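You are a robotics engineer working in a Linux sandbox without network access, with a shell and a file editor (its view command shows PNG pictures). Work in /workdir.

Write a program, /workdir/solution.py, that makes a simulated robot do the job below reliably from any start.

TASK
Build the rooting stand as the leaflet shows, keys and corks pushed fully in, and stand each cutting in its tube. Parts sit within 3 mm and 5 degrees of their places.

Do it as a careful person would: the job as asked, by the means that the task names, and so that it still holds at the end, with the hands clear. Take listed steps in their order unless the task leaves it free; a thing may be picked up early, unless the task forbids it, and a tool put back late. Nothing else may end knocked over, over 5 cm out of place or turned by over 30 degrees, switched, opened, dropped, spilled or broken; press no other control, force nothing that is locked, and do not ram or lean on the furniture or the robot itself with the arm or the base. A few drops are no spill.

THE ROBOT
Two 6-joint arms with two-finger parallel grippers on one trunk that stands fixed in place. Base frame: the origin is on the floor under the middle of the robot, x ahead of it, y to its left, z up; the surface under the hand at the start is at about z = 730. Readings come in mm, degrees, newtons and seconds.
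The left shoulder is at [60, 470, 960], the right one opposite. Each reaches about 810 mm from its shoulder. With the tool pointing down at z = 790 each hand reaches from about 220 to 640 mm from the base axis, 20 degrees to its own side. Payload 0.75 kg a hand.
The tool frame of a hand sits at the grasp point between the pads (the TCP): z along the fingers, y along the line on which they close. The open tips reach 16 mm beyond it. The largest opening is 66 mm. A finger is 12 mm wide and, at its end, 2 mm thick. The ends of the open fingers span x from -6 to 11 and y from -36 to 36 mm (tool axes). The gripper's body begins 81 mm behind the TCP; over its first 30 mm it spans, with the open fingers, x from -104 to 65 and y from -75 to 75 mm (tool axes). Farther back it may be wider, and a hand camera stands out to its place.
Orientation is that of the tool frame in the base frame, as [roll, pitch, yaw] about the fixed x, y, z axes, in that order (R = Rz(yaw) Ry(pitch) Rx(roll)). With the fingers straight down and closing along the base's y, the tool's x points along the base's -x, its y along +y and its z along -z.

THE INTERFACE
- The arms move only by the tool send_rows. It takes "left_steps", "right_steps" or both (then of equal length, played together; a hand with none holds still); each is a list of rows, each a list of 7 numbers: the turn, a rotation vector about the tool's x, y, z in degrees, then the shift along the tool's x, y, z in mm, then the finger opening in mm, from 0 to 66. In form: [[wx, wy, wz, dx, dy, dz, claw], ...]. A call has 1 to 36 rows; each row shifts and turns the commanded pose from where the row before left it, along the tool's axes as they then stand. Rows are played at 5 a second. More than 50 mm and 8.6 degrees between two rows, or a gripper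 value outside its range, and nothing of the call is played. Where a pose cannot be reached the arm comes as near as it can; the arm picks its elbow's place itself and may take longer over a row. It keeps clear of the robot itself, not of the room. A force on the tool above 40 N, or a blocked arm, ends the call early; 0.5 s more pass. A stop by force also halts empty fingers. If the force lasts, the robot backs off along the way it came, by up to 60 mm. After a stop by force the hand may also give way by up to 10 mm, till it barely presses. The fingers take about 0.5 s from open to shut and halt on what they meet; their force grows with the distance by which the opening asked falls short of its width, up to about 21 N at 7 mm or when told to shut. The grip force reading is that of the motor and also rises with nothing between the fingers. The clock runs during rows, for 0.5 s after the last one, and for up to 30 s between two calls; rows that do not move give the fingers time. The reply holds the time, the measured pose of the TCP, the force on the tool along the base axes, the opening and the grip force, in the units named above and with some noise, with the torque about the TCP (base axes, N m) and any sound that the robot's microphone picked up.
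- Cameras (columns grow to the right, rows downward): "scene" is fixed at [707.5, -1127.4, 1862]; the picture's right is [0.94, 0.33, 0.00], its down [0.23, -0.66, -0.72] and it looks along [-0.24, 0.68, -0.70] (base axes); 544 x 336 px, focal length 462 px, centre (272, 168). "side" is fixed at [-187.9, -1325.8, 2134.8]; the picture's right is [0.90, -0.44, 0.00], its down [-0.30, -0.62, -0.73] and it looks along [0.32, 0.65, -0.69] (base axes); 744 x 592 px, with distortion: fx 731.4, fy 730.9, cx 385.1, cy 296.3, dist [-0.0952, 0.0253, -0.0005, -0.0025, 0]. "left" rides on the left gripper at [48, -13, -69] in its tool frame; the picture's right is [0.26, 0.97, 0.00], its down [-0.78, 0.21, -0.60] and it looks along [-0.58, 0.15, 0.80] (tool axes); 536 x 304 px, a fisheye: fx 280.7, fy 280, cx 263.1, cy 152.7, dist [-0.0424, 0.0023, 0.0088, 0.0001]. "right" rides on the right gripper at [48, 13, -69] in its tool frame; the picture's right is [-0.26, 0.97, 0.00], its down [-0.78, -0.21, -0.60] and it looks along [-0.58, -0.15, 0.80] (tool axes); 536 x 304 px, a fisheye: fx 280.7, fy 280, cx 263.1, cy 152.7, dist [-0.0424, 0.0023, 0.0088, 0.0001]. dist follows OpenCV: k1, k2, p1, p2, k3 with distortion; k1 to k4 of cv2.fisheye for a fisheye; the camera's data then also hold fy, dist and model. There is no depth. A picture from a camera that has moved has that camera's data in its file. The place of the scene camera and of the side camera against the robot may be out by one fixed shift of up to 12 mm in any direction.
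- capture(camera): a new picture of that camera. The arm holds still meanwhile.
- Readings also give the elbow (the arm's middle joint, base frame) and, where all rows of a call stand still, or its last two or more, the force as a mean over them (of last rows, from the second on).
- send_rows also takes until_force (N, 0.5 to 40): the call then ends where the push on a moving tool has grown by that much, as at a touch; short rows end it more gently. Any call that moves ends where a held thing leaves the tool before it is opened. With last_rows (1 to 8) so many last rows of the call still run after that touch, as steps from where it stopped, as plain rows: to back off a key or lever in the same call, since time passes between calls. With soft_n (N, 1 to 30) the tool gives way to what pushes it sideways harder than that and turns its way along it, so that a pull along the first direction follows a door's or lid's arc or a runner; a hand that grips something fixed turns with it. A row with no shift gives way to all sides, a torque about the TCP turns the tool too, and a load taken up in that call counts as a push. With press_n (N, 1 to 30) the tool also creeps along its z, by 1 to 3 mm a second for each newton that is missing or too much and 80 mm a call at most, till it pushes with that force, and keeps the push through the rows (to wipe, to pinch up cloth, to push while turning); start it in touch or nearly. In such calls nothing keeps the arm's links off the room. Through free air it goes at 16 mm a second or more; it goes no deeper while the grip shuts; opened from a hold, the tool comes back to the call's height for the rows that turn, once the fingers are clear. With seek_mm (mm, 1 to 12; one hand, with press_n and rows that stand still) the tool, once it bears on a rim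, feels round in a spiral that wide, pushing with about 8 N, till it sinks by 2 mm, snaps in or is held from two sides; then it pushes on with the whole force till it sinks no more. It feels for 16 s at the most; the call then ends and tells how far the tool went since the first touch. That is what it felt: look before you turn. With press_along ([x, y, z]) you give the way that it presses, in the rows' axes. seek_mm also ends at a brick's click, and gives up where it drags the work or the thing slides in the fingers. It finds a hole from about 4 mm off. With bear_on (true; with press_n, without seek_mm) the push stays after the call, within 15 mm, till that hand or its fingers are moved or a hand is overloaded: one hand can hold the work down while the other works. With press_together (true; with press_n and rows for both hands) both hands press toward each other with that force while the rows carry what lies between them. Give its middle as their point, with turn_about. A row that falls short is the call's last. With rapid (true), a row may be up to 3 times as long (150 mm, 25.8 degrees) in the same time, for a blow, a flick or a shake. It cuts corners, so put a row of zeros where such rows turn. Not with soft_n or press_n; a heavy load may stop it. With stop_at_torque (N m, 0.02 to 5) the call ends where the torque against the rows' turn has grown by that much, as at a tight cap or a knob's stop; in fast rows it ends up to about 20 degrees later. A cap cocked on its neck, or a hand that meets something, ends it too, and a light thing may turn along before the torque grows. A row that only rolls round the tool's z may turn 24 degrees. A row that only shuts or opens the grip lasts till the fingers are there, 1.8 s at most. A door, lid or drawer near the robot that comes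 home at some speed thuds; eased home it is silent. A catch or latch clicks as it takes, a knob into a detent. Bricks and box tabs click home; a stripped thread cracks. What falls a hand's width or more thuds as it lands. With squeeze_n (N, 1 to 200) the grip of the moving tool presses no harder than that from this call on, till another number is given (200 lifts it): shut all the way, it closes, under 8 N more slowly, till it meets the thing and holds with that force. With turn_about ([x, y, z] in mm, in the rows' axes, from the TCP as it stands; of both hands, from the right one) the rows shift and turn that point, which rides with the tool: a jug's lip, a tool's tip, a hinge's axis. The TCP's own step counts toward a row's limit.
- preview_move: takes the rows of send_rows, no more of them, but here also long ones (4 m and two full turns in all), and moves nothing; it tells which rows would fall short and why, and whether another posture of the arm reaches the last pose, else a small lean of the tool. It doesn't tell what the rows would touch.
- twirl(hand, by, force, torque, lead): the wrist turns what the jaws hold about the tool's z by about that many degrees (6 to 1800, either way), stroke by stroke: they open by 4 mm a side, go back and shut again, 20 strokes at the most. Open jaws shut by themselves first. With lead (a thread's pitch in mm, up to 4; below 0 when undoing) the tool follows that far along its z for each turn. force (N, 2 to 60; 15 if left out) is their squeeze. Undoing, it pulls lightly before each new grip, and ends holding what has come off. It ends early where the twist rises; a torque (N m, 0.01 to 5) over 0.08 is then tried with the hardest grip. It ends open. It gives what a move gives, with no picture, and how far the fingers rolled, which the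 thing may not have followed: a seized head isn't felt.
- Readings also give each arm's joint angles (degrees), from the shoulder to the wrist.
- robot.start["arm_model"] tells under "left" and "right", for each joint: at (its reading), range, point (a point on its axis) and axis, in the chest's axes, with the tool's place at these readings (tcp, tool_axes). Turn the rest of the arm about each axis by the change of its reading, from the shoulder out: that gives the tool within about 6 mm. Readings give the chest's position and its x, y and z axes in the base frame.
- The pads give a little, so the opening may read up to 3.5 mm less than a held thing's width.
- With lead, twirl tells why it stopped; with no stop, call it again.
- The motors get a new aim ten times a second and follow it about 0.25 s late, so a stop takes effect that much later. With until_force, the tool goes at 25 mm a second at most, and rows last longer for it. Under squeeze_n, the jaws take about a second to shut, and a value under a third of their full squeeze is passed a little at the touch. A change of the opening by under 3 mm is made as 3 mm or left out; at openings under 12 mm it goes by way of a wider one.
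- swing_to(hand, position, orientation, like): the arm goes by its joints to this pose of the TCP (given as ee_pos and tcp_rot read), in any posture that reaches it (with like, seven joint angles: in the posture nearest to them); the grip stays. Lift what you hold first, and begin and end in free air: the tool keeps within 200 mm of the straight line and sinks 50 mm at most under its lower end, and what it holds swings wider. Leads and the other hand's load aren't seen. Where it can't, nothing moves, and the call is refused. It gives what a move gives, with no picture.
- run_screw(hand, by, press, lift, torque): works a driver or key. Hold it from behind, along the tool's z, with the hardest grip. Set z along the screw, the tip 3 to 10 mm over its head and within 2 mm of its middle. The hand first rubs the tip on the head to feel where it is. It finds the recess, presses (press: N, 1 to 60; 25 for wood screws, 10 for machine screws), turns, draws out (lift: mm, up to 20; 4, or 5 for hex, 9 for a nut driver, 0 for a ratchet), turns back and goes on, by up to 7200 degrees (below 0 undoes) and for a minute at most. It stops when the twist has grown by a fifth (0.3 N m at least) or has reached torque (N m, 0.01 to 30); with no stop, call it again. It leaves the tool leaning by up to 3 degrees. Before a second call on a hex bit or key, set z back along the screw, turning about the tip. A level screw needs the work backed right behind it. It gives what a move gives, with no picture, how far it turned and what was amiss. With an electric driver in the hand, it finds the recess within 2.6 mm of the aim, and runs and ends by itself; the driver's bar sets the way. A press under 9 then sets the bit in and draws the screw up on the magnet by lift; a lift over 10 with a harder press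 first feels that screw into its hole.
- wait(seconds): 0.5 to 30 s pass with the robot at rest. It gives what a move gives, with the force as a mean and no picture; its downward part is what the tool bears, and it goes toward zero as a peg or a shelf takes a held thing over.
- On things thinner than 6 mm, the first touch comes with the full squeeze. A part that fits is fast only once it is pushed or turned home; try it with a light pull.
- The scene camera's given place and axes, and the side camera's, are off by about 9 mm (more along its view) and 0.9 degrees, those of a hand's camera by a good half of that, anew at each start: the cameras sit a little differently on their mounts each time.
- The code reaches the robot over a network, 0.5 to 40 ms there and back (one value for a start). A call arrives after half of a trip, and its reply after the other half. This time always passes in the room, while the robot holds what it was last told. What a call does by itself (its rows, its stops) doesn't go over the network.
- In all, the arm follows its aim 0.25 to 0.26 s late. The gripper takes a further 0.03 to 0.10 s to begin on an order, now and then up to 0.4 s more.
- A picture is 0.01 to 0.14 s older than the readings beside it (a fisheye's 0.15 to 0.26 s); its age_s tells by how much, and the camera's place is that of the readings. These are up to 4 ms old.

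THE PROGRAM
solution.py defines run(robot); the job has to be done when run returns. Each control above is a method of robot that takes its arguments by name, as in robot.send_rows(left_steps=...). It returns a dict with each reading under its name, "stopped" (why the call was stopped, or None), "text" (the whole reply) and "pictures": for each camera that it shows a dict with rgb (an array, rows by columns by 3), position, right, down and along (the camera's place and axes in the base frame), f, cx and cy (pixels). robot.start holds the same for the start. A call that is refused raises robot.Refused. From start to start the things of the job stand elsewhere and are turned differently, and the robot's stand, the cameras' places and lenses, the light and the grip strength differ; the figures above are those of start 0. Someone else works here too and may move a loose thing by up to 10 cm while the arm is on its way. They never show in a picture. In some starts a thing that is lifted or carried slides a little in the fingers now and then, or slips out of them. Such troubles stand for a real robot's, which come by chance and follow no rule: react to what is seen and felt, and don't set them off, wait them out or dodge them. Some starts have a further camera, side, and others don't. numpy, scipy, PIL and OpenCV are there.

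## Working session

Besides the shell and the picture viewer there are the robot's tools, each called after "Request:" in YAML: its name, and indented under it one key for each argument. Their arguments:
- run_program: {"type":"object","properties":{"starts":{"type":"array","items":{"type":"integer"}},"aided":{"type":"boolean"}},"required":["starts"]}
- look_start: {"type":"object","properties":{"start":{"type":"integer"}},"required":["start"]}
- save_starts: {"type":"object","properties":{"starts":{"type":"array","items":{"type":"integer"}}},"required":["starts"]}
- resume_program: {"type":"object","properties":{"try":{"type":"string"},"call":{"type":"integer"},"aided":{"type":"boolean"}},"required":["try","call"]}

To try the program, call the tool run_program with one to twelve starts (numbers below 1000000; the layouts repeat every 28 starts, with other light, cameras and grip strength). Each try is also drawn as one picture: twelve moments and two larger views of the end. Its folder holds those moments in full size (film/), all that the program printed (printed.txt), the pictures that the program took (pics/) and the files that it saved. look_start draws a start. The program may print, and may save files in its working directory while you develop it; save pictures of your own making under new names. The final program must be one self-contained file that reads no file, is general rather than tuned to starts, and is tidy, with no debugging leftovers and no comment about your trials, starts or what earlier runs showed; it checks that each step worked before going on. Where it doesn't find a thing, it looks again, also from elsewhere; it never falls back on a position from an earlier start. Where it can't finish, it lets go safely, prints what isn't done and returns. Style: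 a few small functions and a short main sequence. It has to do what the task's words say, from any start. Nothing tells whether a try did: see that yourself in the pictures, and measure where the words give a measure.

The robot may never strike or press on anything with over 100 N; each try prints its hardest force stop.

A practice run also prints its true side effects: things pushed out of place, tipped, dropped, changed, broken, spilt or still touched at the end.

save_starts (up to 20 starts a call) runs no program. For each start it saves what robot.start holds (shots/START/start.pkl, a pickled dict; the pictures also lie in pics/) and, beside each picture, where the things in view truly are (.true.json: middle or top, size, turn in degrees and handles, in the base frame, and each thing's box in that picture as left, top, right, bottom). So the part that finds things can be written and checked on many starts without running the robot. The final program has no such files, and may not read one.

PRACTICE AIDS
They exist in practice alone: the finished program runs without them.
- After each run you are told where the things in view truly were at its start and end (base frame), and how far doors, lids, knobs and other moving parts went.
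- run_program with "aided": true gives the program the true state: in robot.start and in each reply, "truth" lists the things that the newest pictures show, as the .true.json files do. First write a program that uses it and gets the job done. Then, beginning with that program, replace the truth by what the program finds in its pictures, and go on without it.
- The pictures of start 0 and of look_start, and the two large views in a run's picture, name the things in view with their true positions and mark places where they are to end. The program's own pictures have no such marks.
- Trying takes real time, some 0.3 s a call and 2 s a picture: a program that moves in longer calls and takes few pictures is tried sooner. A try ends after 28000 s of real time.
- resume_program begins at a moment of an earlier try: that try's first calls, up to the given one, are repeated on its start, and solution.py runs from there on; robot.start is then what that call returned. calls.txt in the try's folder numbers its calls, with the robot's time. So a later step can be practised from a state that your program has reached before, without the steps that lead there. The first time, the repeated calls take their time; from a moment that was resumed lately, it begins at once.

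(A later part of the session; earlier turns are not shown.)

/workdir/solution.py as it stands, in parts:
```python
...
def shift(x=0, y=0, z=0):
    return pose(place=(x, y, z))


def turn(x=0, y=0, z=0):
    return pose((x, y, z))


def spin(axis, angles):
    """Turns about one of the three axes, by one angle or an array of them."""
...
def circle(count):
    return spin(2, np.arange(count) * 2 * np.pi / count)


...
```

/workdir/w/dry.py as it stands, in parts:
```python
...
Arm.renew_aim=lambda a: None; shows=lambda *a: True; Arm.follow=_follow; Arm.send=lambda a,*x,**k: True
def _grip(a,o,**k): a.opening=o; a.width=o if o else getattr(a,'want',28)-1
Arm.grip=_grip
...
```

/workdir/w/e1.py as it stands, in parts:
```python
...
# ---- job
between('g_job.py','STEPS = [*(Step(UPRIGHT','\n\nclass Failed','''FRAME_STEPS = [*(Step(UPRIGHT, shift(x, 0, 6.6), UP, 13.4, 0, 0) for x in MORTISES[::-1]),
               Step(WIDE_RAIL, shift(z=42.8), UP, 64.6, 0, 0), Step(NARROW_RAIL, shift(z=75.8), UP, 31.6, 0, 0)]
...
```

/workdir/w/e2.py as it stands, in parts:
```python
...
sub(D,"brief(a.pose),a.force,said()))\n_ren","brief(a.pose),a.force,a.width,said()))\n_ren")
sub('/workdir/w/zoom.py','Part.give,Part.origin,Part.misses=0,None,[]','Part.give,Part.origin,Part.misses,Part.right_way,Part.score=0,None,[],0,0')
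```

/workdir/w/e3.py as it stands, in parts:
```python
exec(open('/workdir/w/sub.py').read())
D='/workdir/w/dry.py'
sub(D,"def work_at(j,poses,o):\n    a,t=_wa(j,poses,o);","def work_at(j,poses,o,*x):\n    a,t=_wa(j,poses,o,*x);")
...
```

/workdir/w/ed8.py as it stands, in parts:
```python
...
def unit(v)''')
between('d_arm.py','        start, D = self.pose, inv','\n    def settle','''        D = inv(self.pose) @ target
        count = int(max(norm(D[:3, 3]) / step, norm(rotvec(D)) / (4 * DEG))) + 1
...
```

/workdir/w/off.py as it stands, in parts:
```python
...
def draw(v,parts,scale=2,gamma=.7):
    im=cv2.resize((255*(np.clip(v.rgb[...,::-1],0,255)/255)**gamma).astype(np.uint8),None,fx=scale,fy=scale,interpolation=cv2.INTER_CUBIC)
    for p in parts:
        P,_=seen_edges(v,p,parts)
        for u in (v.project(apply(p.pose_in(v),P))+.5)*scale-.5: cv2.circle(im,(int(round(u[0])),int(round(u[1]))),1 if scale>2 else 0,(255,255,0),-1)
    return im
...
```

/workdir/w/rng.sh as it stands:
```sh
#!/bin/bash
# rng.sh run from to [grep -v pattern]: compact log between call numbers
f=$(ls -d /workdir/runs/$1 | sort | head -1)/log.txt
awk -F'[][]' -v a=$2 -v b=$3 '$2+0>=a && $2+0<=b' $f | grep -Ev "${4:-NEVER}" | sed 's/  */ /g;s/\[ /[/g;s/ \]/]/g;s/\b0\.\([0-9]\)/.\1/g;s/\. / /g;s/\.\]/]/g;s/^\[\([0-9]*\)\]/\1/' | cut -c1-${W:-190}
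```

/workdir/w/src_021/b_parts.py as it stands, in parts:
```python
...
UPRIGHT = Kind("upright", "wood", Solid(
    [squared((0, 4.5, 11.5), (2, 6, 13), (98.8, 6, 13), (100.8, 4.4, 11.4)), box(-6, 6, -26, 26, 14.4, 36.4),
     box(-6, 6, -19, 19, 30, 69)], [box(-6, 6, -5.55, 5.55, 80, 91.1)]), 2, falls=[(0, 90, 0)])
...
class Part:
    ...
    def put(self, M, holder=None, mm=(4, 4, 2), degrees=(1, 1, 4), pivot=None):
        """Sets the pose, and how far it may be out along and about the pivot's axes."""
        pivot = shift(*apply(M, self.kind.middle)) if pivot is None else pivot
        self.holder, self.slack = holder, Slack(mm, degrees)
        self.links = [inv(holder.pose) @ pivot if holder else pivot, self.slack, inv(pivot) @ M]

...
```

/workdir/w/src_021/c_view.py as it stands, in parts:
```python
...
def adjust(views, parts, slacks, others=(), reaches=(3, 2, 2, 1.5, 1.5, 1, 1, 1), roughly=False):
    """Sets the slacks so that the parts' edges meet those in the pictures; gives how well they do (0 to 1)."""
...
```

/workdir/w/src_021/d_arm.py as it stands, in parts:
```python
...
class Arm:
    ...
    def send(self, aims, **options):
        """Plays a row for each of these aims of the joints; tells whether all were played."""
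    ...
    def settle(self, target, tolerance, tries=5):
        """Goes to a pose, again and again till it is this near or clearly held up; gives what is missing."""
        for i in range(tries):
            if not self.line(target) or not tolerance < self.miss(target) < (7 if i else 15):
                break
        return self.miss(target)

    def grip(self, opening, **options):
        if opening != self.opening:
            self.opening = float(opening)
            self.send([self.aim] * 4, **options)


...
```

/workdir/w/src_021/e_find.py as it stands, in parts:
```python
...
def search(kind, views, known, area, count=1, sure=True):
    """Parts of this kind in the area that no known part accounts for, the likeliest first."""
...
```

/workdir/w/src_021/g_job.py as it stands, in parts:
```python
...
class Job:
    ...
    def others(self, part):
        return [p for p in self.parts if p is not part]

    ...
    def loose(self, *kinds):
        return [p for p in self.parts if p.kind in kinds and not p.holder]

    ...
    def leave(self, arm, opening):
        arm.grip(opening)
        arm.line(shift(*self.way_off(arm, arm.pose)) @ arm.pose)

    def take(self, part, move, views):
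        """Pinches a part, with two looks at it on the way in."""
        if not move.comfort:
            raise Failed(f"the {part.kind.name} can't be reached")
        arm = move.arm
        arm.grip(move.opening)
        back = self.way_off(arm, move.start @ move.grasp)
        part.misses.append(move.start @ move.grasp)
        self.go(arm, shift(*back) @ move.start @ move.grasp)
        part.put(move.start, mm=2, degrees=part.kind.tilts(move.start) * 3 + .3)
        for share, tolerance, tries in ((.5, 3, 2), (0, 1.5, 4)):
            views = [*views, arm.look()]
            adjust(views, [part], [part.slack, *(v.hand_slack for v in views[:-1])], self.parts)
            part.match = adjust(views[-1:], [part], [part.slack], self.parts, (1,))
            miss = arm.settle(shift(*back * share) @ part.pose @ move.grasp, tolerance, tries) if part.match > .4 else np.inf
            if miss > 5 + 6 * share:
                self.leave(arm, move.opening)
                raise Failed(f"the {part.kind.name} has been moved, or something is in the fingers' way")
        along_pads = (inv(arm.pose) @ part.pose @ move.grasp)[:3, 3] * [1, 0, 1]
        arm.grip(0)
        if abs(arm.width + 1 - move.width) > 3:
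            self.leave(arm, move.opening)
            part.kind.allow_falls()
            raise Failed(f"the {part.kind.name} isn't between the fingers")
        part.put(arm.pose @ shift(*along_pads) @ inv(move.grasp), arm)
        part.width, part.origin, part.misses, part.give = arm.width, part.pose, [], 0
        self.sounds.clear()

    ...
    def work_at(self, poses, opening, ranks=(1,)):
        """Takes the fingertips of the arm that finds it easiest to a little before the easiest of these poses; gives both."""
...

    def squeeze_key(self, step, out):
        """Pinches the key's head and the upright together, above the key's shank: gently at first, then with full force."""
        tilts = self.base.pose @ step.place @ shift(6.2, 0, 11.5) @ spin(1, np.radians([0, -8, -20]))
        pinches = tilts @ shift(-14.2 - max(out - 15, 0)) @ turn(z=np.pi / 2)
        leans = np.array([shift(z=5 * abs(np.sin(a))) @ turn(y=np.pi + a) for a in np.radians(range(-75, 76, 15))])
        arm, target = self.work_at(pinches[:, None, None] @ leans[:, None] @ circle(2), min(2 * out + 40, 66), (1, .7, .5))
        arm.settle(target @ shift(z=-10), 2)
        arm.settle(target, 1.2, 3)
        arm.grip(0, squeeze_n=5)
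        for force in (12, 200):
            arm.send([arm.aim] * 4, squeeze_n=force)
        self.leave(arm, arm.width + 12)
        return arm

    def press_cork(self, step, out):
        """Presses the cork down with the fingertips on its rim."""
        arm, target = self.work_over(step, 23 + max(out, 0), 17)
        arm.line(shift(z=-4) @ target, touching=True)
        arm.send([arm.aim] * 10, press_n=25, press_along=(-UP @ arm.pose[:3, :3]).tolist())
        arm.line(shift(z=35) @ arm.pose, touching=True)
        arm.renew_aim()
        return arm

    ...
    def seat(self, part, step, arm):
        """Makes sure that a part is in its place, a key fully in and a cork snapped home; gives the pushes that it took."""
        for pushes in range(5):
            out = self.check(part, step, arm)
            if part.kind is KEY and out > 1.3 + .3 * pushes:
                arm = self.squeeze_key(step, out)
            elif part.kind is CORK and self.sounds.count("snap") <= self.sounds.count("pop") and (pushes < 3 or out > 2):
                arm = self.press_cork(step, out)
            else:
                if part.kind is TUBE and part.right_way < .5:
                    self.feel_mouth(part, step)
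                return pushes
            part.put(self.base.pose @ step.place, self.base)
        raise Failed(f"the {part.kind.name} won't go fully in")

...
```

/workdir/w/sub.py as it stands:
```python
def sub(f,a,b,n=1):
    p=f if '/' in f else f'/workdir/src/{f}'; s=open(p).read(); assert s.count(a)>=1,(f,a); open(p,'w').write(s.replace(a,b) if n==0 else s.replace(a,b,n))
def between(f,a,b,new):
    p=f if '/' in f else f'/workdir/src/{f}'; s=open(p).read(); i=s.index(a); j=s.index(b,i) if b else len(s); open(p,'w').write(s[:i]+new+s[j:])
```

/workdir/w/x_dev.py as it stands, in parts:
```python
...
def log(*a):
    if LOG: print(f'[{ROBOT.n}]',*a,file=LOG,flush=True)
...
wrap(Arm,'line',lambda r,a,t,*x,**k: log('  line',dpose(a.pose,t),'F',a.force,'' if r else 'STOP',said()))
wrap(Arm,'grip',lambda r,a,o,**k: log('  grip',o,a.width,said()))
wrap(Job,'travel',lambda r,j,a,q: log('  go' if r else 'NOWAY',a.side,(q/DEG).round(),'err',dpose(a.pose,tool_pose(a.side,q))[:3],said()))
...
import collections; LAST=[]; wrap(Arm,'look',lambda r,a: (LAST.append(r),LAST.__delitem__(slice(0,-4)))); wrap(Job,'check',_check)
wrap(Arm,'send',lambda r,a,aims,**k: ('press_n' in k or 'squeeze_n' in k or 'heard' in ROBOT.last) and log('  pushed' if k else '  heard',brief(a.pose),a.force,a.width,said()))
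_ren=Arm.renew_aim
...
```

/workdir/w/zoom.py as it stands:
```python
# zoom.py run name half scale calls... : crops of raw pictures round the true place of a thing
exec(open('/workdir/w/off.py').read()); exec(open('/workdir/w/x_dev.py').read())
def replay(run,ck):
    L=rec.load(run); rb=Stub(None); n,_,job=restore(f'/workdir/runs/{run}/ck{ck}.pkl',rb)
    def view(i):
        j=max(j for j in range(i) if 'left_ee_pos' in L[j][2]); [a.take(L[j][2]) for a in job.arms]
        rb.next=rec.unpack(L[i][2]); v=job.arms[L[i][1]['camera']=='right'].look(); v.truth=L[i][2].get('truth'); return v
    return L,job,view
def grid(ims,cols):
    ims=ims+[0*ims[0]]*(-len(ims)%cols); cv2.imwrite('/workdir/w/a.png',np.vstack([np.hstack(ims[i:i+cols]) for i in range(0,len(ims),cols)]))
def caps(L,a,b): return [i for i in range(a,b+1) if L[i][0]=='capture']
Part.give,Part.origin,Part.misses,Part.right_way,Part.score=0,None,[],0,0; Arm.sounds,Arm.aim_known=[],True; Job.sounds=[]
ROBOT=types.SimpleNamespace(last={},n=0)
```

```bash
cd /workdir; for a in "107 347 494" "97 489 628" "107 1008 1133" "90 1169 1268"; do set -- $a; echo "== $a"; W=200 bash w/rng.sh 021_start$1 $2 $3 | grep -E "checked|squeezed|pushed" | sed 's/pushed ([^)]*)t[0-9]*h[-0-9]* \[[^]]*\]/P/;s/z\[[^]]*\] h[-0-9.]*//;s/base //' | awk '{printf "%s", $0; if($2=="P") printf " | "; else print ""}' | cut -c1-150; done
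```

```text
== 107 347 494
347 checked .8 [-0 -.7 76.6]  m0.77 .76 TRUE rail[1 -0 81]t0 
400 checked 16.4 [-111.2 -.9 87.1]  m0.75 .74 TRUE key[-112 0 97]t3 
407 P 44.5  | 408 P 44.4  | 409 P 44.0  | 411 squeezed right [0 0 -1] 
415 checked 10.6 [-105.9 -.6 86.7]  m0.73 .74 TRUE key[-107 -1 97]t0 
422 P 44.5  | 423 P 44.4  | 424 P 43.9  | 426 squeezed right [-0 0 -1] 
429 checked 9.3 [-104.4 -.3 86.7]  m0.75 .75 TRUE key[-105 0 97]t0 
438 P 44.5  | 439 P 44.4  | 440 P 43.9  | 442 squeezed right [-0 -0 -1] 
445 checked 9.8 [-104.9 -.5 86.8]  m0.75 .75 TRUE key[-105 -0 97]t0 
452 P 44.5  | 453 P 44.4  | 454 P 43.9  | 456 squeezed right [0 0 -1] 
459 checked 8.4 [-103.6 -.6 86.7]  m0.74 .77 TRUE key[-104 -0 97]t0 
466 P 44.5  | 467 P 44.4  | 468 P 43.9  | 470 squeezed right [-0 0 -1] 
477 checked 6.3 [-101.5 -1 86.8]  m0.74 .71 TRUE key[-102 -0 97]t0 
487 P 44.7  | 488 P 44.4  | 489 P 27.7 stopped in row 4 (right hand): the held thing left the tool; the commanded pose is now the measured one | 491 s
494 checked 1.4 [-96.7 -.1 86.6]  m0.77 .76 TRUE key[-97 0 97]t0 
== 97 489 628
489 checked .7 [95.8 -.2 85.8]  m0.68 .71 TRUE key[-95 0 97]t0 
496 checked 2.0 [-97.3 .7 86.1]  m0.68 .72 TRUE key[98 1 97]t0 
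505 P 28.6  | 506 P 28.4  | 507 P 28.0  | 509 squeezed left [0 -0 -1] 
512 checked .8 [-96.1 .3 85.7]  m0.69 .73 TRUE key[96 -0 97]t0 
520 checked 2.9 [98 -.8 85.9]  m0.75 .75 TRUE key[-98 1 97]t0 
527 P 28.6  | 528 P 28.6  | 529 P 28.0  | 531 squeezed left [0 -0 -1] 
535 checked 1.3 [96.4 0 86.1]  m0.67 .72 TRUE key[-96 0 97]t0 
542 checked 2.3 [-97.3 .3 85.9]  m0.69 .71 TRUE key[98 0 97]t0 
551 P 28.6  | 552 P 28.4  | 553 P 28.0  | 555 squeezed left [0 -0 -1] 
558 checked 1.4 [-96.5 .2 86.1]  m0.69 .72 TRUE key[96 0 97]t0 
566 checked 2.6 [97.7 -.2 86.4]  m0.74 .72 TRUE key[-98 1 97]t0 
572 P 30.2  | 573 P 28.6  | 574 P 27.9  | 576 squeezed left [-0 -0 -1] 
580 checked 1.5 [96.7 -0 86]  m0.68 .71 TRUE key[-96 0 97]t0 
587 checked 2.6 [-97.8 .5 86]  m0.67 .72 TRUE key[98 0 97]t0 
597 P 29.3  | 598 P 28.6  | 599 P 28.0  | 601 squeezed left [-0 -0 -1] 
604 checked 1.0 [-96.2 .1 85.8]  m0.72 .73 TRUE key[96 0 97]t0 
612 checked 1.9 [97.1 -.7 86.1]  m0.75 .74 TRUE key[-97 0 97]t0 
620 P 28.7  | 621 P 28.4  | 622 P 28.0  | 624 squeezed left [0 -0 -1] 
628 checked .8 [95.9 -.3 86]  m0.69 .71 TRUE key[-96 0 97]t0 
== 107 1008 1133
1008 checked .5 [-52.3 -.4 96.5]  m0.71 .75 TRUE llar[-51 1 107]t0 
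1016 checked .6 [-95.9 .5 86.5]  m0.72 .72 TRUE key[-95 2 97]t0 
1022 checked 2.6 [97.8 .7 86.2]  m0.76 .72 TRUE key[99 1 97]t0 
1032 P 28.6  | 1033 P 28.4  | 1034 P 27.7  | 1036 squeezed left [0 -.5 -.9] 
1039 checked .5 [95.7 -.5 86.4]  m0.77 .75 TRUE key[95 -2 97]t0 
1046 checked 1.6 [-96.8 -.5 86.8]  m0.75 .74 TRUE key[-97 0 97]t0 
1055 P 33.0  | 1056 P 29.1  | 1057 P 27.9  | 1059 squeezed right [0 0 -1] 
1063 checked 1.2 [-96.4 .5 86.5]  m0.74 .74 TRUE key[-96 1 97]t0 
1071 checked 2.5 [97.6 -.5 86.4]  m0.75 .73 TRUE key[98 -1 97]t0 
1080 P 28.4  | 1081 P 28.2  | 1082 P 27.7  | 1084 squeezed left [0 -.5 -.9] 
1087 checked 1.1 [96.2 -.5 86.4]  m0.74 .75 TRUE key[96 -1 97]t0 
1094 checked 2.9 [-98.1 -.3 86.5]  m0.76 .73 TRUE key[-98 0 97]t0 
1100 P 31.3  | 1101 P 29.1  | 1102 P 27.9  | 1104 squeezed right [0 -.3 -1] 
1108 checked 1.4 [-96.7 -.5 86.4]  m0.74 .76 TRUE key[-96 -0 97]t0 
1116 checked 1.6 [96.8 -.8 86.4]  m0.77 .72 TRUE key[97 -2 97]t0 
1126 P 28.6  | 1127 P 28.2  | 1128 P 27.7  | 1130 squeezed left [0 -.3 -1] 
1133 checked .5 [95.6 -.4 86.2]  m0.72 .74 TRUE key[96 -2 97]t0 
== 90 1169 1268
1169 checked 2.2 [-50.8 -.7 98.2]  m0.73 .69 TRUE llar[51 1 108]t0 
1176 checked .4 [-95.7 -1.2 86.5]  m0.71 .69 TRUE key[96 1 97]t0 
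1184 checked 1.8 [97 -.1 86.4]  m0.68 .69 TRUE key[-96 1 97]t0 
1191 P 34.6  | 1192 P 28.4  | 1193 P 28.1  | 1195 squeezed left [0 0 -1] 
1199 checked 2.7 [97.9 .5 86.2]  m0.66 .70 TRUE key[-97 0 97]t0 
1210 P 28.4  | 1211 P 28.4  | 1212 P 28.1  | 1214 squeezed left [0 -.2 -1] 
1217 checked .5 [95.5 .7 86.6]  m0.74 .73 TRUE key[-95 -1 97]t0 
1224 checked 2.5 [-97.8 -.8 86.8]  m0.75 .74 TRUE key[98 1 97]t0 
1231 P 38.9  | 1232 P 28.8  | 1233 P 28.1  | 1235 squeezed left [-0 -0 -1] 
1238 checked .1 [-95.3 -.7 86.6]  m0.74 .73 TRUE key[96 1 97]t0 
1246 checked 2.3 [97.4 .3 86.4]  m0.69 .67 TRUE key[-97 0 97]t0 
1254 P 28.8  | 1255 P 28.4  | 1256 P 28.1  | 1258 squeezed left [-0 -.2 -1] 
1261 checked .5 [95.6 1 86.7]  m0.75 .74 TRUE key[-95 -1 97]t0 
1268 checked .7 [-95.9 -.7 86.8]  m0.72 .73 TRUE key[96 1 97]t0 
```

```bash
cd /workdir; bash w/rng.sh 021_start97 925 945 "search|go " | cut -c1-150; echo; bash w/rng.sh 021_start101 189 240 "go " | cut -c1-150; echo; bash w/rng.sh 021_start86 113 130 "go " | cut -c1-150
```

```text
925 grip 66 65.9 
926 renew True [.1 0 .2 -0 0 -0] 
932 grip 66 65.9 
938 grip 66 65.9 
944 mouth .34 (333,224,14)t91h-17
944 located tube (333,224,14)t91h-17 TRUE d[1 1 -0]t90
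944 FAIL the tube has slipped out of the fingers
944 grip 66 65.9 

189 checked .2 [95.3 -.2 6.8] z[-.2 -.2] h-.2 m0.69 base .74 TRUE ight[95 -1 57]t0 
189 ck 3
189 ==== stage 3 cpu 132
191 grip 66 66.1 
197 search upright ['(588,163,15)t0h89 1.04/.42']
197 located upright (588,163,15)t0h89 TRUE d[2 0 1]t0
198 grip 48 47.9 
202 line [.5 -2.2 1.6 -0 -.3 -.1] F [-15.7 6.2 1.7] 
203 grip 48 47.9 
204 line [.3 2.4 -2.8 .4 .3 0] F [12.1 -4.9 -3.4] 
204 FAIL the upright has been moved, or something is in the fingers' way
205 grip 66 66.1 
211 search upright ['(587,165,14)t0h-91 .98/.44']
211 located upright (587,166,14)t0h89 TRUE d[1 2 1]t0
212 grip 22 21.7 
215 line [2.2 -1.2 5.5 -.6 -.8 -.1] F [1 -.2 3] 
216 line [.4 .3 2.1 -.2 -.2 -.1] F [3.5 -1.8 2.2] 
218 line [-1.5 -.3 -2 -0 .1 -.1] F [-10.1 5.9 2.5] 
219 line [-2.5 .1 -2 .2 .4 -0] F [-16.5 10.8 .8] 
220 line [1.1 -.1 1.1 -0 0 .1] F [-9 5.4 1.4] 
221 line [-1.4 1.5 -4.6 .3 .6 .1] F [21.8 -12.3 -3.3] 
221 grip 22 21.7 
222 line [-2 1 -3.7 .5 .6 .1] F [17.8 -10.5 -3.9] 
222 FAIL the upright has been moved, or something is in the fingers' way
223 grip 66 66.1 
229 search upright ['(588,165,16)t0h88 .85/.31']
229 located upright (588,165,16)t0h88 TRUE d[2 2 2]t0
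229 plan .0000 0
230 grip 48 47.9 
233 grip 48 47.9 
234 line [1.5 -.8 3.9 0 -.4 .2] F [15.9 -6 -2.4] 
234 FAIL the upright has been moved, or something is in the fingers' way
235 grip 66 66.1 

113 checked .1 [94.8 .3 6.7] z[.2 -0] h-.3 m0.72 base .74 TRUE ight[-96 -1 57]t0 
113 ck 3
113 ==== stage 3 cpu 93
115 grip 66 65.8 
121 search upright ['(572,244,9)t0h89 .97/.53']
121 located upright (572,244,9)t0h89 TRUE d[16 -8 -5]t0
122 grip 48 47.8 
124 grip 48 47.8 
125 line [.9 1 1.4 -.1 0 .2] F [1.5 -1.1 -5.6] 
125 FAIL the upright has been moved, or something is in the fingers' way
126 grip 66 65.8 
```

```bash
cd /workdir; bash w/rng.sh 021_start101 470 542 "line" | cut -c1-170; echo; bash w/rng.sh 021_start101 555 720 "line|go |grip" | cut -c1-190
```

```text
470 go right [58 43 42 3 110 29] err [-2.2 3.2 -.2] 
472 go right [44 4 93 -2 63 60] err [3.1 -1.2 .8] 
474 go right [65 39 51 -15 59 131] err [-2.4 3.4 -.4] 
476 go right [42 48 35 11 90 101] err [.8 -2.6 -0] 
478 go right [1 15 93 28 52 134] err [-.1 -1.7 -1] 
479 search key ['(316,272,7)t1h118 .86/.43']
479 allover key ['(316,272,7)t1h118']
480 go right [-20 -15 100 0 85 0] err [-0 .3 1.9] 
480 grip 66 66.1 
481 go left [-16 39 95 -26 84 34] err [-.7 -1.6 -1.8] 
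483 go left [-41 49 74 3 101 -26] err [-.4 1 1.2] 
485 go left [-43 3 140 13 23 -62] err [1.2 -.3 2.4] 
486 search key ['(318,270,7)t0h118 1.14/.50']
486 located key (318,270,7)t0h118 TRUE d[4 1 -1]t0
487 grip 23.6 23.4 
488 go left [-38 17 124 0 39 -157] err [-1 1.6 -2.3] 
493 grip 0 12.9 
493 took key m0.58 comfort .75 w13.6 lean 0 left (316,270,8)t0h119
496 go left [-40 58 35 -0 86 110] err [-.8 .7 0] 
496 grip 66 66.1 
497 go right [27 51 74 93 59 88] err [-1 -.2 -5.8] 
500 go right [78 59 57 -82 72 -36] err [-2.1 .4 -.6] 
502 sight [136 .5 94.2] z[.5 .5] h-179.7 m0.68 hand [-9.6 .4 22.4] base (385,19,-0)t0h30 .75 TRUE key[136 -0 104]t1 
515 grip 66 66.1 
517 sight [113.7 -.4 86] z[-.3 -.3] h-179.2 m0.70 hand [-9.6 .5 23.1] base (384,18,0)t0h30 .72 TRUE key[113 -1 97]t0 
521 grip 23.6 24.1 
522 grip 66 66.1 
524 go right [24 64 46 77 83 10] err [1.2 -1 -.2] 
526 checked 12.7 [108 -.4 86.1] z[-.5 -1.1] h179.9 m0.77 base .75 TRUE key[108 -1 97]t0 
527 grip 65.4088821859842 65.1 
528 go right [-20 -15 100 0 85 0] err [-2.5 .5 -.4] 
530 go left [-42 38 73 -6 56 -160] err [.1 .2 -1] 
535 pushed (471,79,113)t165h-59 [1.3 -1.2 -4] 28.7 
535 grip 0 28.7 
536 pushed (471,78,113)t164h-60 [9 -8.1 -2.4] 28.3 
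537 pushed (471,79,113)t164h-59 [.9 -.7 -2.7] 28.0 
538 grip 40.0 39.9 
539 squeezed left [-0 -.3 -1] 
539 grip 66 66.1 
540 go right [33 33 93 80 48 -23] err [.9 -.5 -2.1] 
542 checked .4 [95.5 -.4 86.3] z[.6 -1] h179.8 m0.75 base .73 TRUE key[96 -0 97]t0 
542 ck 8
542 ==== stage 8 cpu 174

555 checked .1 [95.3 -.4 86.2] z[.2 -1.1] h179.6 m0.78 base .77 TRUE key[96 -0 97]t0 
555 ck 9
555 ==== stage 9 cpu 176
561 search tube ['(400,-196,12)t0h-14 1.07/.48']
561 mouth .35 (400,-196,12)t0h-14
561 located tube (400,-196,12)t0h-14 TRUE d[5 1 -1]t180
572 took tube m0.57 comfort .66 w25.6 lean 20 right (398,-196,11)t1h17
581 sight [49.7 -.8 94.8] z[-.1 .1] h45.3 m0.74 hand [-26.4 1.1 93.9] base (387,18,0)t0h31 .70 TRUE tube[50 0 146]t179 
594 sight [52.4 3.3 85] z[-.3 -0] h44.7 m0.74 hand [-26.8 1.4 93.9] base (388,19,-0)t1h31 .69 TRUE tube[55 4 136]t179 
608 sight [52.9 1.5 83.2] z[-.1 .1] h45.0 m0.71 hand [-27.1 1.9 95.5] base (388,18,-0)t0h31 .71 TRUE tube[54 3 136]t180 
620 sight [51.5 .8 80.9] z[-.2 .1] h44.7 m0.69 hand [-28.2 2.4 97.3] base (388,19,-0)t1h31 .71 TRUE tube[52 4 136]t180 
633 sight [50.1 3.9 81.9] z[.6 -.2] h45.1 m0.74 hand [-28.8 1.7 95.9] base (388,18,0)t1h31 .72 TRUE tube[51 5 136]t179 
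646 sight [51.2 .2 84.4] z[.7 .2] h45.1 m0.74 hand [-29.6 1.1 96.1] base (388,19,-1)t1h31 .71 TRUE tube[52 1 138]t179 
663 sight [50 -1.1 68.6] z[.4 .3] h45.1 m0.72 hand [-30.4 1.2 95.8] base (388,18,0)t1h31 .71 TRUE tube[51 1 123]t179 
675 checked -1.1 [50.5 -3 4.9] z[1 .8] h45.2 m0.75 base .71 TRUE tube[51 -1 56]t180 
684 over tube TRUE ight[94 -1 57]t0 key[96 -0 97]t0 ight[-96 0 57]t0 key[-97 1 97]t0 rail[-1 -0 47]t0 rail[-1 1 81]t0 tube[51 -1 56]t180 
686 plan .0505 ('left', '(344,156,21)t90h11')
696 took tube m0.56 comfort .05 w25.6 lean 58 left (432,45,105)t178h-14
704 sight [32.6 140.8 35.6] z[53.9 -19.3] h152.8 m0.70 hand [12.3 .1 1.7] base (471,243,0)t0h-0 .74 TRUE 
713 sight [30.8 140.9 21.6] z[53.9 -19.4] h69.2 m0.59 hand [14 .2 .7] base (472,243,0)t0h-1 .73 TRUE 
715 aside tube (341,155,21)t90h67 TRUE d[2 -2 1]t90
715 FAIL the tube was the wrong way up
```

```bash
cd /workdir; cat w/mo.py; python3 w/mo.py 021_start86 3 .55 'd0121_loc*' 'd013*_loc*'; bash w/rng.sh 021_start86 126 145 "go " | cut -c1-150
```

```text
import sys,glob,cv2,numpy as np
# mo.py run cols scale patterns...
run=glob.glob(f'/workdir/runs/{sys.argv[1]}*')[0]; cols=int(sys.argv[2]); sc=float(sys.argv[3])
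fs=[f for p in sys.argv[4:] for f in sorted(glob.glob(f'{run}/{p}*'))]
ims=[cv2.resize(cv2.imread(f),None,fx=sc,fy=sc,interpolation=cv2.INTER_AREA) for f in fs]
h,w=max(i.shape[0] for i in ims),max(i.shape[1] for i in ims)
ims=[cv2.putText(cv2.copyMakeBorder(i,0,h-i.shape[0],0,w-i.shape[1],0),f.split('/')[-1][:-4],(4,h-6),0,.45,(0,255,255)) for i,f in zip(ims,fs)]
ims+=[0*ims[0]]*(-len(ims)%cols)
cv2.imwrite('/workdir/w/a.png',np.vstack([np.hstack(ims[i:i+cols]) for i in range(0,len(ims),cols)]))
126 grip 66 65.8 
132 search upright ['(571,241,13)t0h87 .90/.50']
132 located upright (571,242,13)t0h89 TRUE d[15 -10 -0]t0
133 grip 22 21.6 
136 line [-1.9 -.4 -3.1 .1 .4 -.1] F [-9.8 3.9 2.3] 
137 line [-.2 -.9 -1.2 -.1 .2 .1] F [6.8 -4 -4] 
139 line [-.5 .6 -1.1 -.2 .3 0] F [-10.7 4.1 1.7] 
140 line [-.1 .2 -1.2 0 0 0] F [4 -.7 -3.7] 
141 grip 0 10.9 
141 took upright m0.67 comfort .62 w12 lean 10 left (570,242,14)t0h-91
142 line [-.8 .4 -.6 .1 .3 0] F [3.1 -.8 -6.1] 
143 grip 66 66.0 
```

View /workdir/w/a.png

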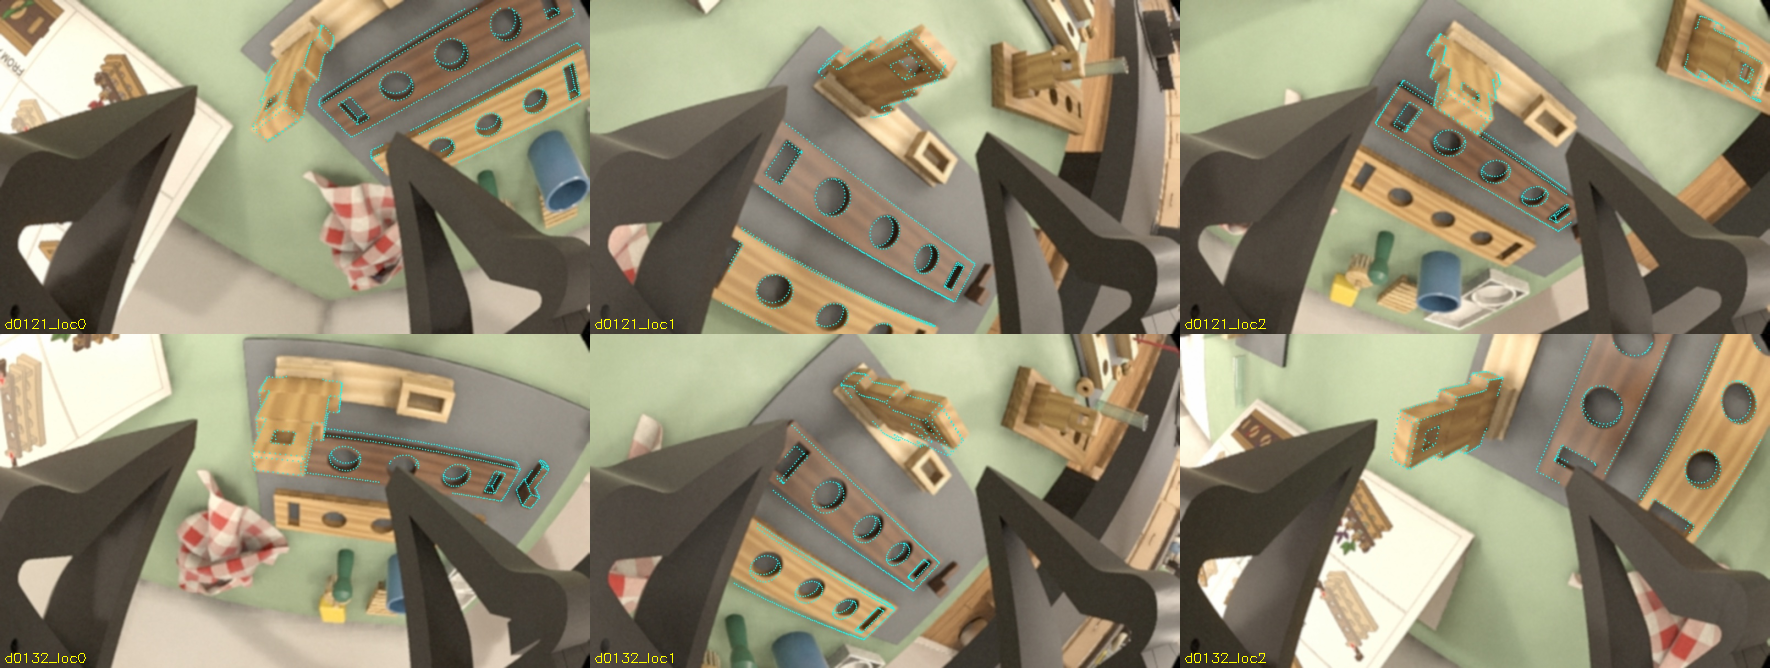

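```bash
cd /workdir; cat > w/u1.py <<'EOF'
exec(open('/workdir/w/zoom.py').read())
ims=[]
for run,ck,locs,takes in(('021_start101',3,(189,197),(198,204)),('021_start101',3,(223,229),(230,234)),('021_start86',3,(113,121),(122,125))):
    L,job,view=replay(run,ck); p=job.loose(UPRIGHT)[0]; vs=[view(i) for i in caps(L,*locs)][-3:]; x,y,_=p.middle
    q=search(UPRIGHT,vs,job.others(p),(x-35,x+35,y-35,y+35))[0]; p.put(q.pose,mm=2,degrees=(.3,.3,3.3))
    for i in caps(L,*takes):
        vs.append(view(i)); ims.append(draw(vs[-1],[p],1.4)); adjust(vs,[p],[p.slack,*(v.hand_slack for v in vs[:-1])],job.parts); m=adjust(vs[-1:],[p],[p.slack],job.parts,(1,))
        print(run,i,m,p.slack.x); ims.append(draw(vs[-1],[p],1.4))
grid(ims,2)
EOF
python3 w/u1.py
```

```text
021_start101 201 0.4658817133090302 [-0.3  0.2 -0.3  0.   0.   0. ]
021_start101 203 0.37170428638012853 [-0.2  0.6  0.4  0.   0.   0. ]
021_start101 233 0.3307250524701857 [0.  0.  1.9 0.  0.  0. ]
021_start86 124 0.3350242885014921 [-0.6 -0.5  0.1 -0.   0.   0. ]
```

View /workdir/w/a.png

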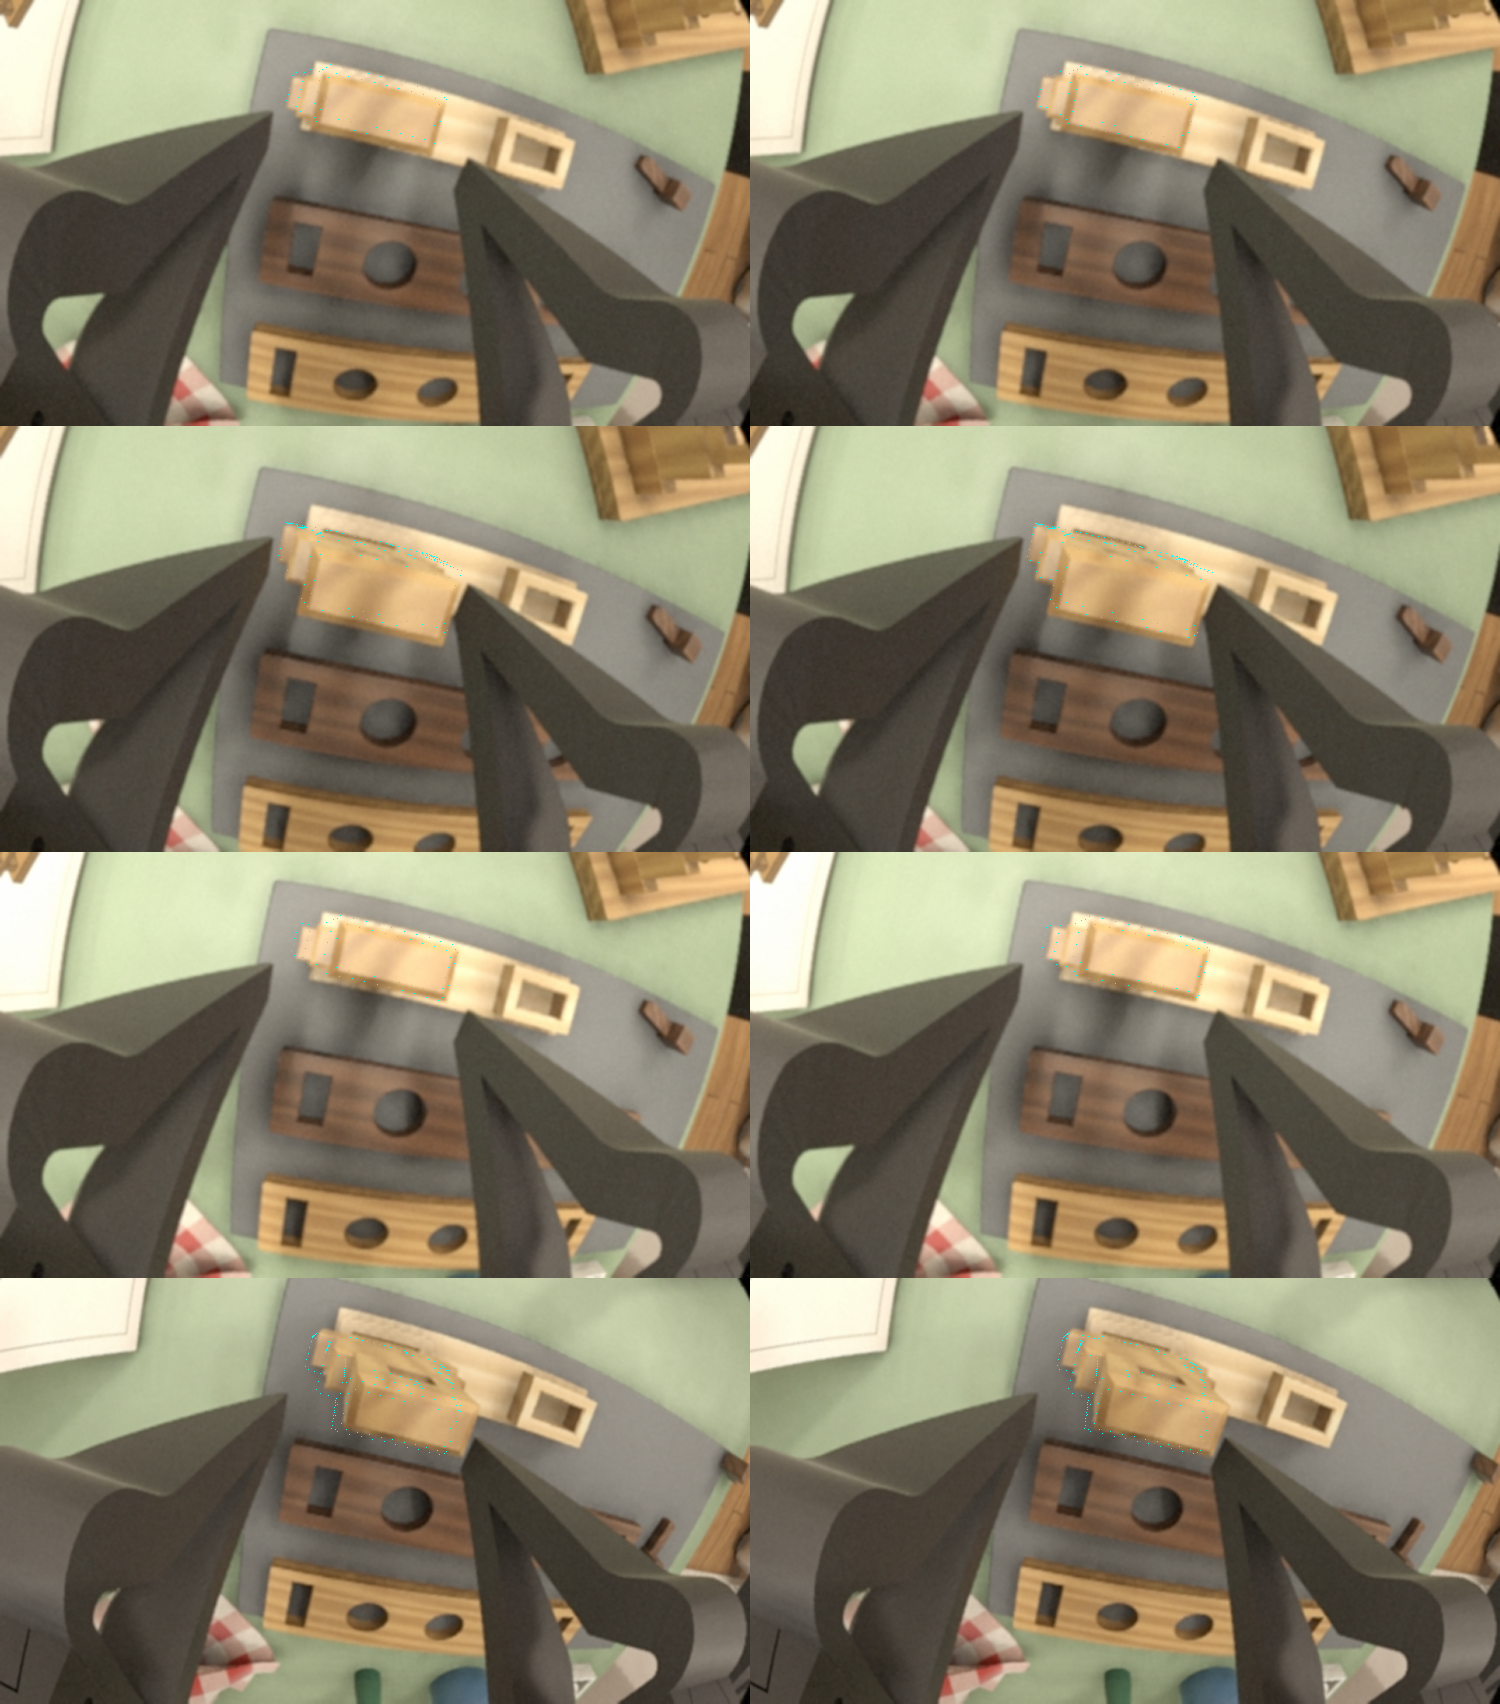

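```bash
cd /workdir; cat > w/k3.py <<'EOF'
import re,glob,sys
for d in sorted(glob.glob(f'/workdir/runs/{sys.argv[1]}_*')):
    o=d.split('start')[-1]+':'; L=open(d+'/log.txt').read().split('\n'); out=None; P=[]; dz=0; sq=False
    for l in L:
        if m:=re.search(r'checked (\S+)',l):
            if sq: o+=f' {out:.0f}[{",".join(P)};dz{dz}]{float(m[1]):.1f}'
            out=float(m[1]); P=[]; sq=False
        elif m:=re.search(r'pushed \S+ \[.*?\] (\S+)',l): P.append(f'{float(m[1]):.0f}')
        elif (m:=re.search(r'line \[(.*?)\]',l)) and not P: dz=m[1].split()[2]
        elif 'squeezed' in l: sq=True
    print(o.replace('[28,28,28','[').replace('[29,28,28','['))
EOF
python3 w/k3.py 021
```

```text
100: 12[44,36,28;dz0.6]0.6 12[;dz-0.3]1.0 2[30,30,29;dz-0.3]0.9
101: 14[;dz0.]0.3 13[;dz-0.4]0.4 2[;dz0.5]0.1
103: 12[43,43,28;dz0.2]0.9 12[;dz0.7]1.0 2[36,30,28;dz0.1]4.4 4[43,32,28;dz-0.1]0.7 5[;dz0.6]0.4 3[;dz-0.2]0.3
107: 16[44,44,44;dz0.2]10.6 11[44,44,44;dz0.7]9.3 9[44,44,44;dz-0.6]9.8 10[44,44,44;dz0.]8.4 8[44,44,44;dz-1.]6.3 6[45,44,28;dz-0.9]1.4 15[31,29,28;dz-0.2]1.0 3[;dz1.4]0.5 2[33,29,28;dz1.4]1.2 2[;dz0.8]1.1 3[31,29,28;dz0.8]1.4 2[;dz-0.3]0.5 2[30,30,29;dz0.4]0.6 1[33,33,32;dz-0.2]0.9
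109:
86: 12[;dz0.3]0.4 13[31,29,28;dz-0.2]0.8 1[29,29,28;dz0.5]1.1 1[30,29,28;dz0.4]1.1
88: 10[;dz0.]0.2 16[;dz0.4]0.7 2[;dz-0.2]0.4 2[;dz0.4]0.3 3[;dz0.6]0.7 3[;dz1.9]0.5
90: 17[44,43,28;dz0.5]0.1 12[;dz-0.7]1.1 2[35,28,28;dz-0.2]2.7 3[;dz0.1]0.5 2[39,29,28;dz0.1]0.1 2[;dz-0.1]0.5
93: 12[;dz-0.1]0.2 12[;dz-0.2]0.3 2[;dz1.5]0.7
94: 12[;dz-1.]0.1 12[;dz-0.4]1.3 3[;dz0.4]1.5
96: 10[43,29,28;dz-0.5]0.5 18[;dz0.9]1.2 2[;dz-0.5]0.1
97: 13[;dz-0.5]0.3 9[;dz-0.3]0.7 2[;dz-0.5]0.8 3[29,29,28;dz0.8]1.3 2[;dz-0.7]1.4 3[30,29,28;dz-0.2]1.5 3[29,29,28;dz-0.8]1.0 2[;dz0.4]0.8 3[29,29,28;dz0.9]1.7 2[;dz0.1]0.4 3[;dz0.6]0.3
```

```bash
cd /workdir; bash w/rng.sh 021_start109 170 380 "go |line|grip|renew" | cut -c1-190; python3 w/mo.py 021_start109 3 .5 'd018*' 'd019*' 2>&1 | tail -1; ls runs/021_start109/film | head -20
```

```text
178 took wide rail m0.79 comfort .74 w54 lean 0 left (456,337,10)t0h-177
181 DROP wide rail (344,21,121)t0h30 [-.1 1.4 121.3] z[-.2 .1] h0.2
191 search wide rail []
197 search wide rail []
203 search wide rail []
203 FAIL the wide rail isn't to be seen
253 search wide rail []
253 allover wide rail []
253 FAIL the wide rail has slipped out of the fingers
259 weak anchor .55 (344,19,-1)t0h30
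259 notshown wide rail .43 TRUE rail[1 3 73]t23 
265 weak anchor .57 (346,20,-1)t0h30
265 notshown wide rail .44 TRUE rail[1 3 73]t23 
271 weak anchor .57 (345,20,-1)t0h30
271 notshown wide rail .48 TRUE rail[1 3 73]t23 
277 search wide rail []
283 search wide rail []
289 search wide rail []
289 FAIL the wide rail isn't to be seen
339 search wide rail []
339 allover wide rail []
339 FAIL the wide rail isn't in its place
345 weak anchor .58 (346,20,-1)t0h30
351 weak anchor .50 (346,19,-1)t0h30
351 notshown wide rail .44 TRUE rail[1 3 73]t23 
357 weak anchor .57 (345,20,-1)t0h30
357 notshown wide rail .44 TRUE rail[1 3 73]t23 
363 weak anchor .52 (346,20,-1)t0h30
363 notshown wide rail .45 TRUE rail[1 3 73]t23 
369 search wide rail []
375 search wide rail []
ValueError: max() iterable argument is empty
00_0s.png
01_43s.png
02_81s.png
03_153s.png
04_221s.png
05_313s.png
06_493s.png
07_689s.png
08_905s.png
09_1061s.png
10_1245s.png
11_1425s.png
```

```bash
cd /workdir; cat > w/e4.py <<'EOF'
exec(open('/workdir/w/sub.py').read())
sub('d_arm.py','''    def grip(self, opening, **options):
        if opening != self.opening:
            self.opening = float(opening)
            self.send([self.aim] * 4, **options)
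''','''    def grip(self, opening, force=200):
        if opening != self.opening:
            self.opening = float(opening)
            self.send([self.aim] * 4, squeeze_n=force)
''')
between('g_job.py','    def squeeze_key(','    def press_cork(','''    def squeeze_key(self, step, out):
        """Gently pinches the key's head and the upright together; if the fingers meet the key's tip, again and higher up."""
        tilts = self.base.pose @ step.place @ shift(6.2, 0, 13.5) @ spin(1, np.radians([0, -8, -20]))
        pinches = tilts @ shift(-14.2 - max(out - 15, 0)) @ turn(z=np.pi / 2)
        leans = np.array([shift(z=4 * abs(np.sin(a))) @ turn(y=np.pi + a) for a in np.radians(range(-75, 76, 15))])
        arm, target = self.work_at(pinches[:, None, None] @ leans[:, None] @ circle(2), min(2 * out + 40, 66), (1, .7, .5))
        arm.settle(target @ shift(z=-10), 2)
        for higher, force in ((0, 12), (2, 200)):
            arm.settle(shift(z=higher) @ target, 1.2, 3)
            arm.grip(0, 5)
            arm.send([arm.aim] * 4, squeeze_n=force)
            pinched = arm.width
            arm.grip(pinched + 12, 12)
            if pinched < 30:
                break
        self.leave(arm, arm.opening)
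        return arm

''')
sub('g_job.py','out > 1.3 + .3 * pushes','out > 1.7 + .2 * pushes')
sub('g_job.py','''            miss = arm.settle(shift(*back * share) @ part.pose @ move.grasp, tolerance, tries) if part.match > .4 else np.inf
            if miss > 5 + 6 * share:
''','''            there = part.match > .48 - .08 * len(part.misses) - .1 * (part.kind is UPRIGHT)
            if not there or arm.settle(shift(*back * share) @ part.pose @ move.grasp, tolerance, tries) > 5 + 6 * share:
''')
D='/workdir/w/x_dev.py'
sub(D,"lambda r,a,o,**k: log('  grip'","lambda r,a,o,*f: log('  grip'")
sub(D,"'squeeze_n' in k or","k.get('squeeze_n',200)<200 or")
sub('/workdir/w/dry.py','def _grip(a,o,**k)','def _grip(a,o,*k)')
EOF
python3 w/e4.py; python3 w/build.py; python3 -c "import solution"; time bash w/par.sh w/dry.py 1 20; grep -n "Refused" solution.py
```

```text
1 r29 | l98 l84 l61 l58 l97 wr89 l92 wl81 wr80 wl73 | r80 wl54 r90 BLOCKED A[ l3(59,34) ] !the tube was the wrong way up! r80 wl54 A[ l14 ] r100 wl54 r86 wl63 r96 wl64 r89 wl64 wr67 wl65 | r23 r7(35,31) r41 wl75 wl65 47s 137
20 l37 | l100 l100 l67 l66 l100 wl89 l100 wl89 wl80 wl80 | l99 wl54 l71 wl54 r78 BLOCKED A[ r0(26,16) ] !the tube was the wrong way up! A[ l13 ] r82 wl54 l80 wl64 l16 wl64 A[ r18 ] r86 wl64 wl67 wl67 | l12 r9(68,56) r30 wl88 wl80 71s 137
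633:            with suppress(self.robot.Refused):
1710:    except (Failed, robot.Refused):
real	1m13.154s
user	1m59.658s
sys	0m0.933s
```

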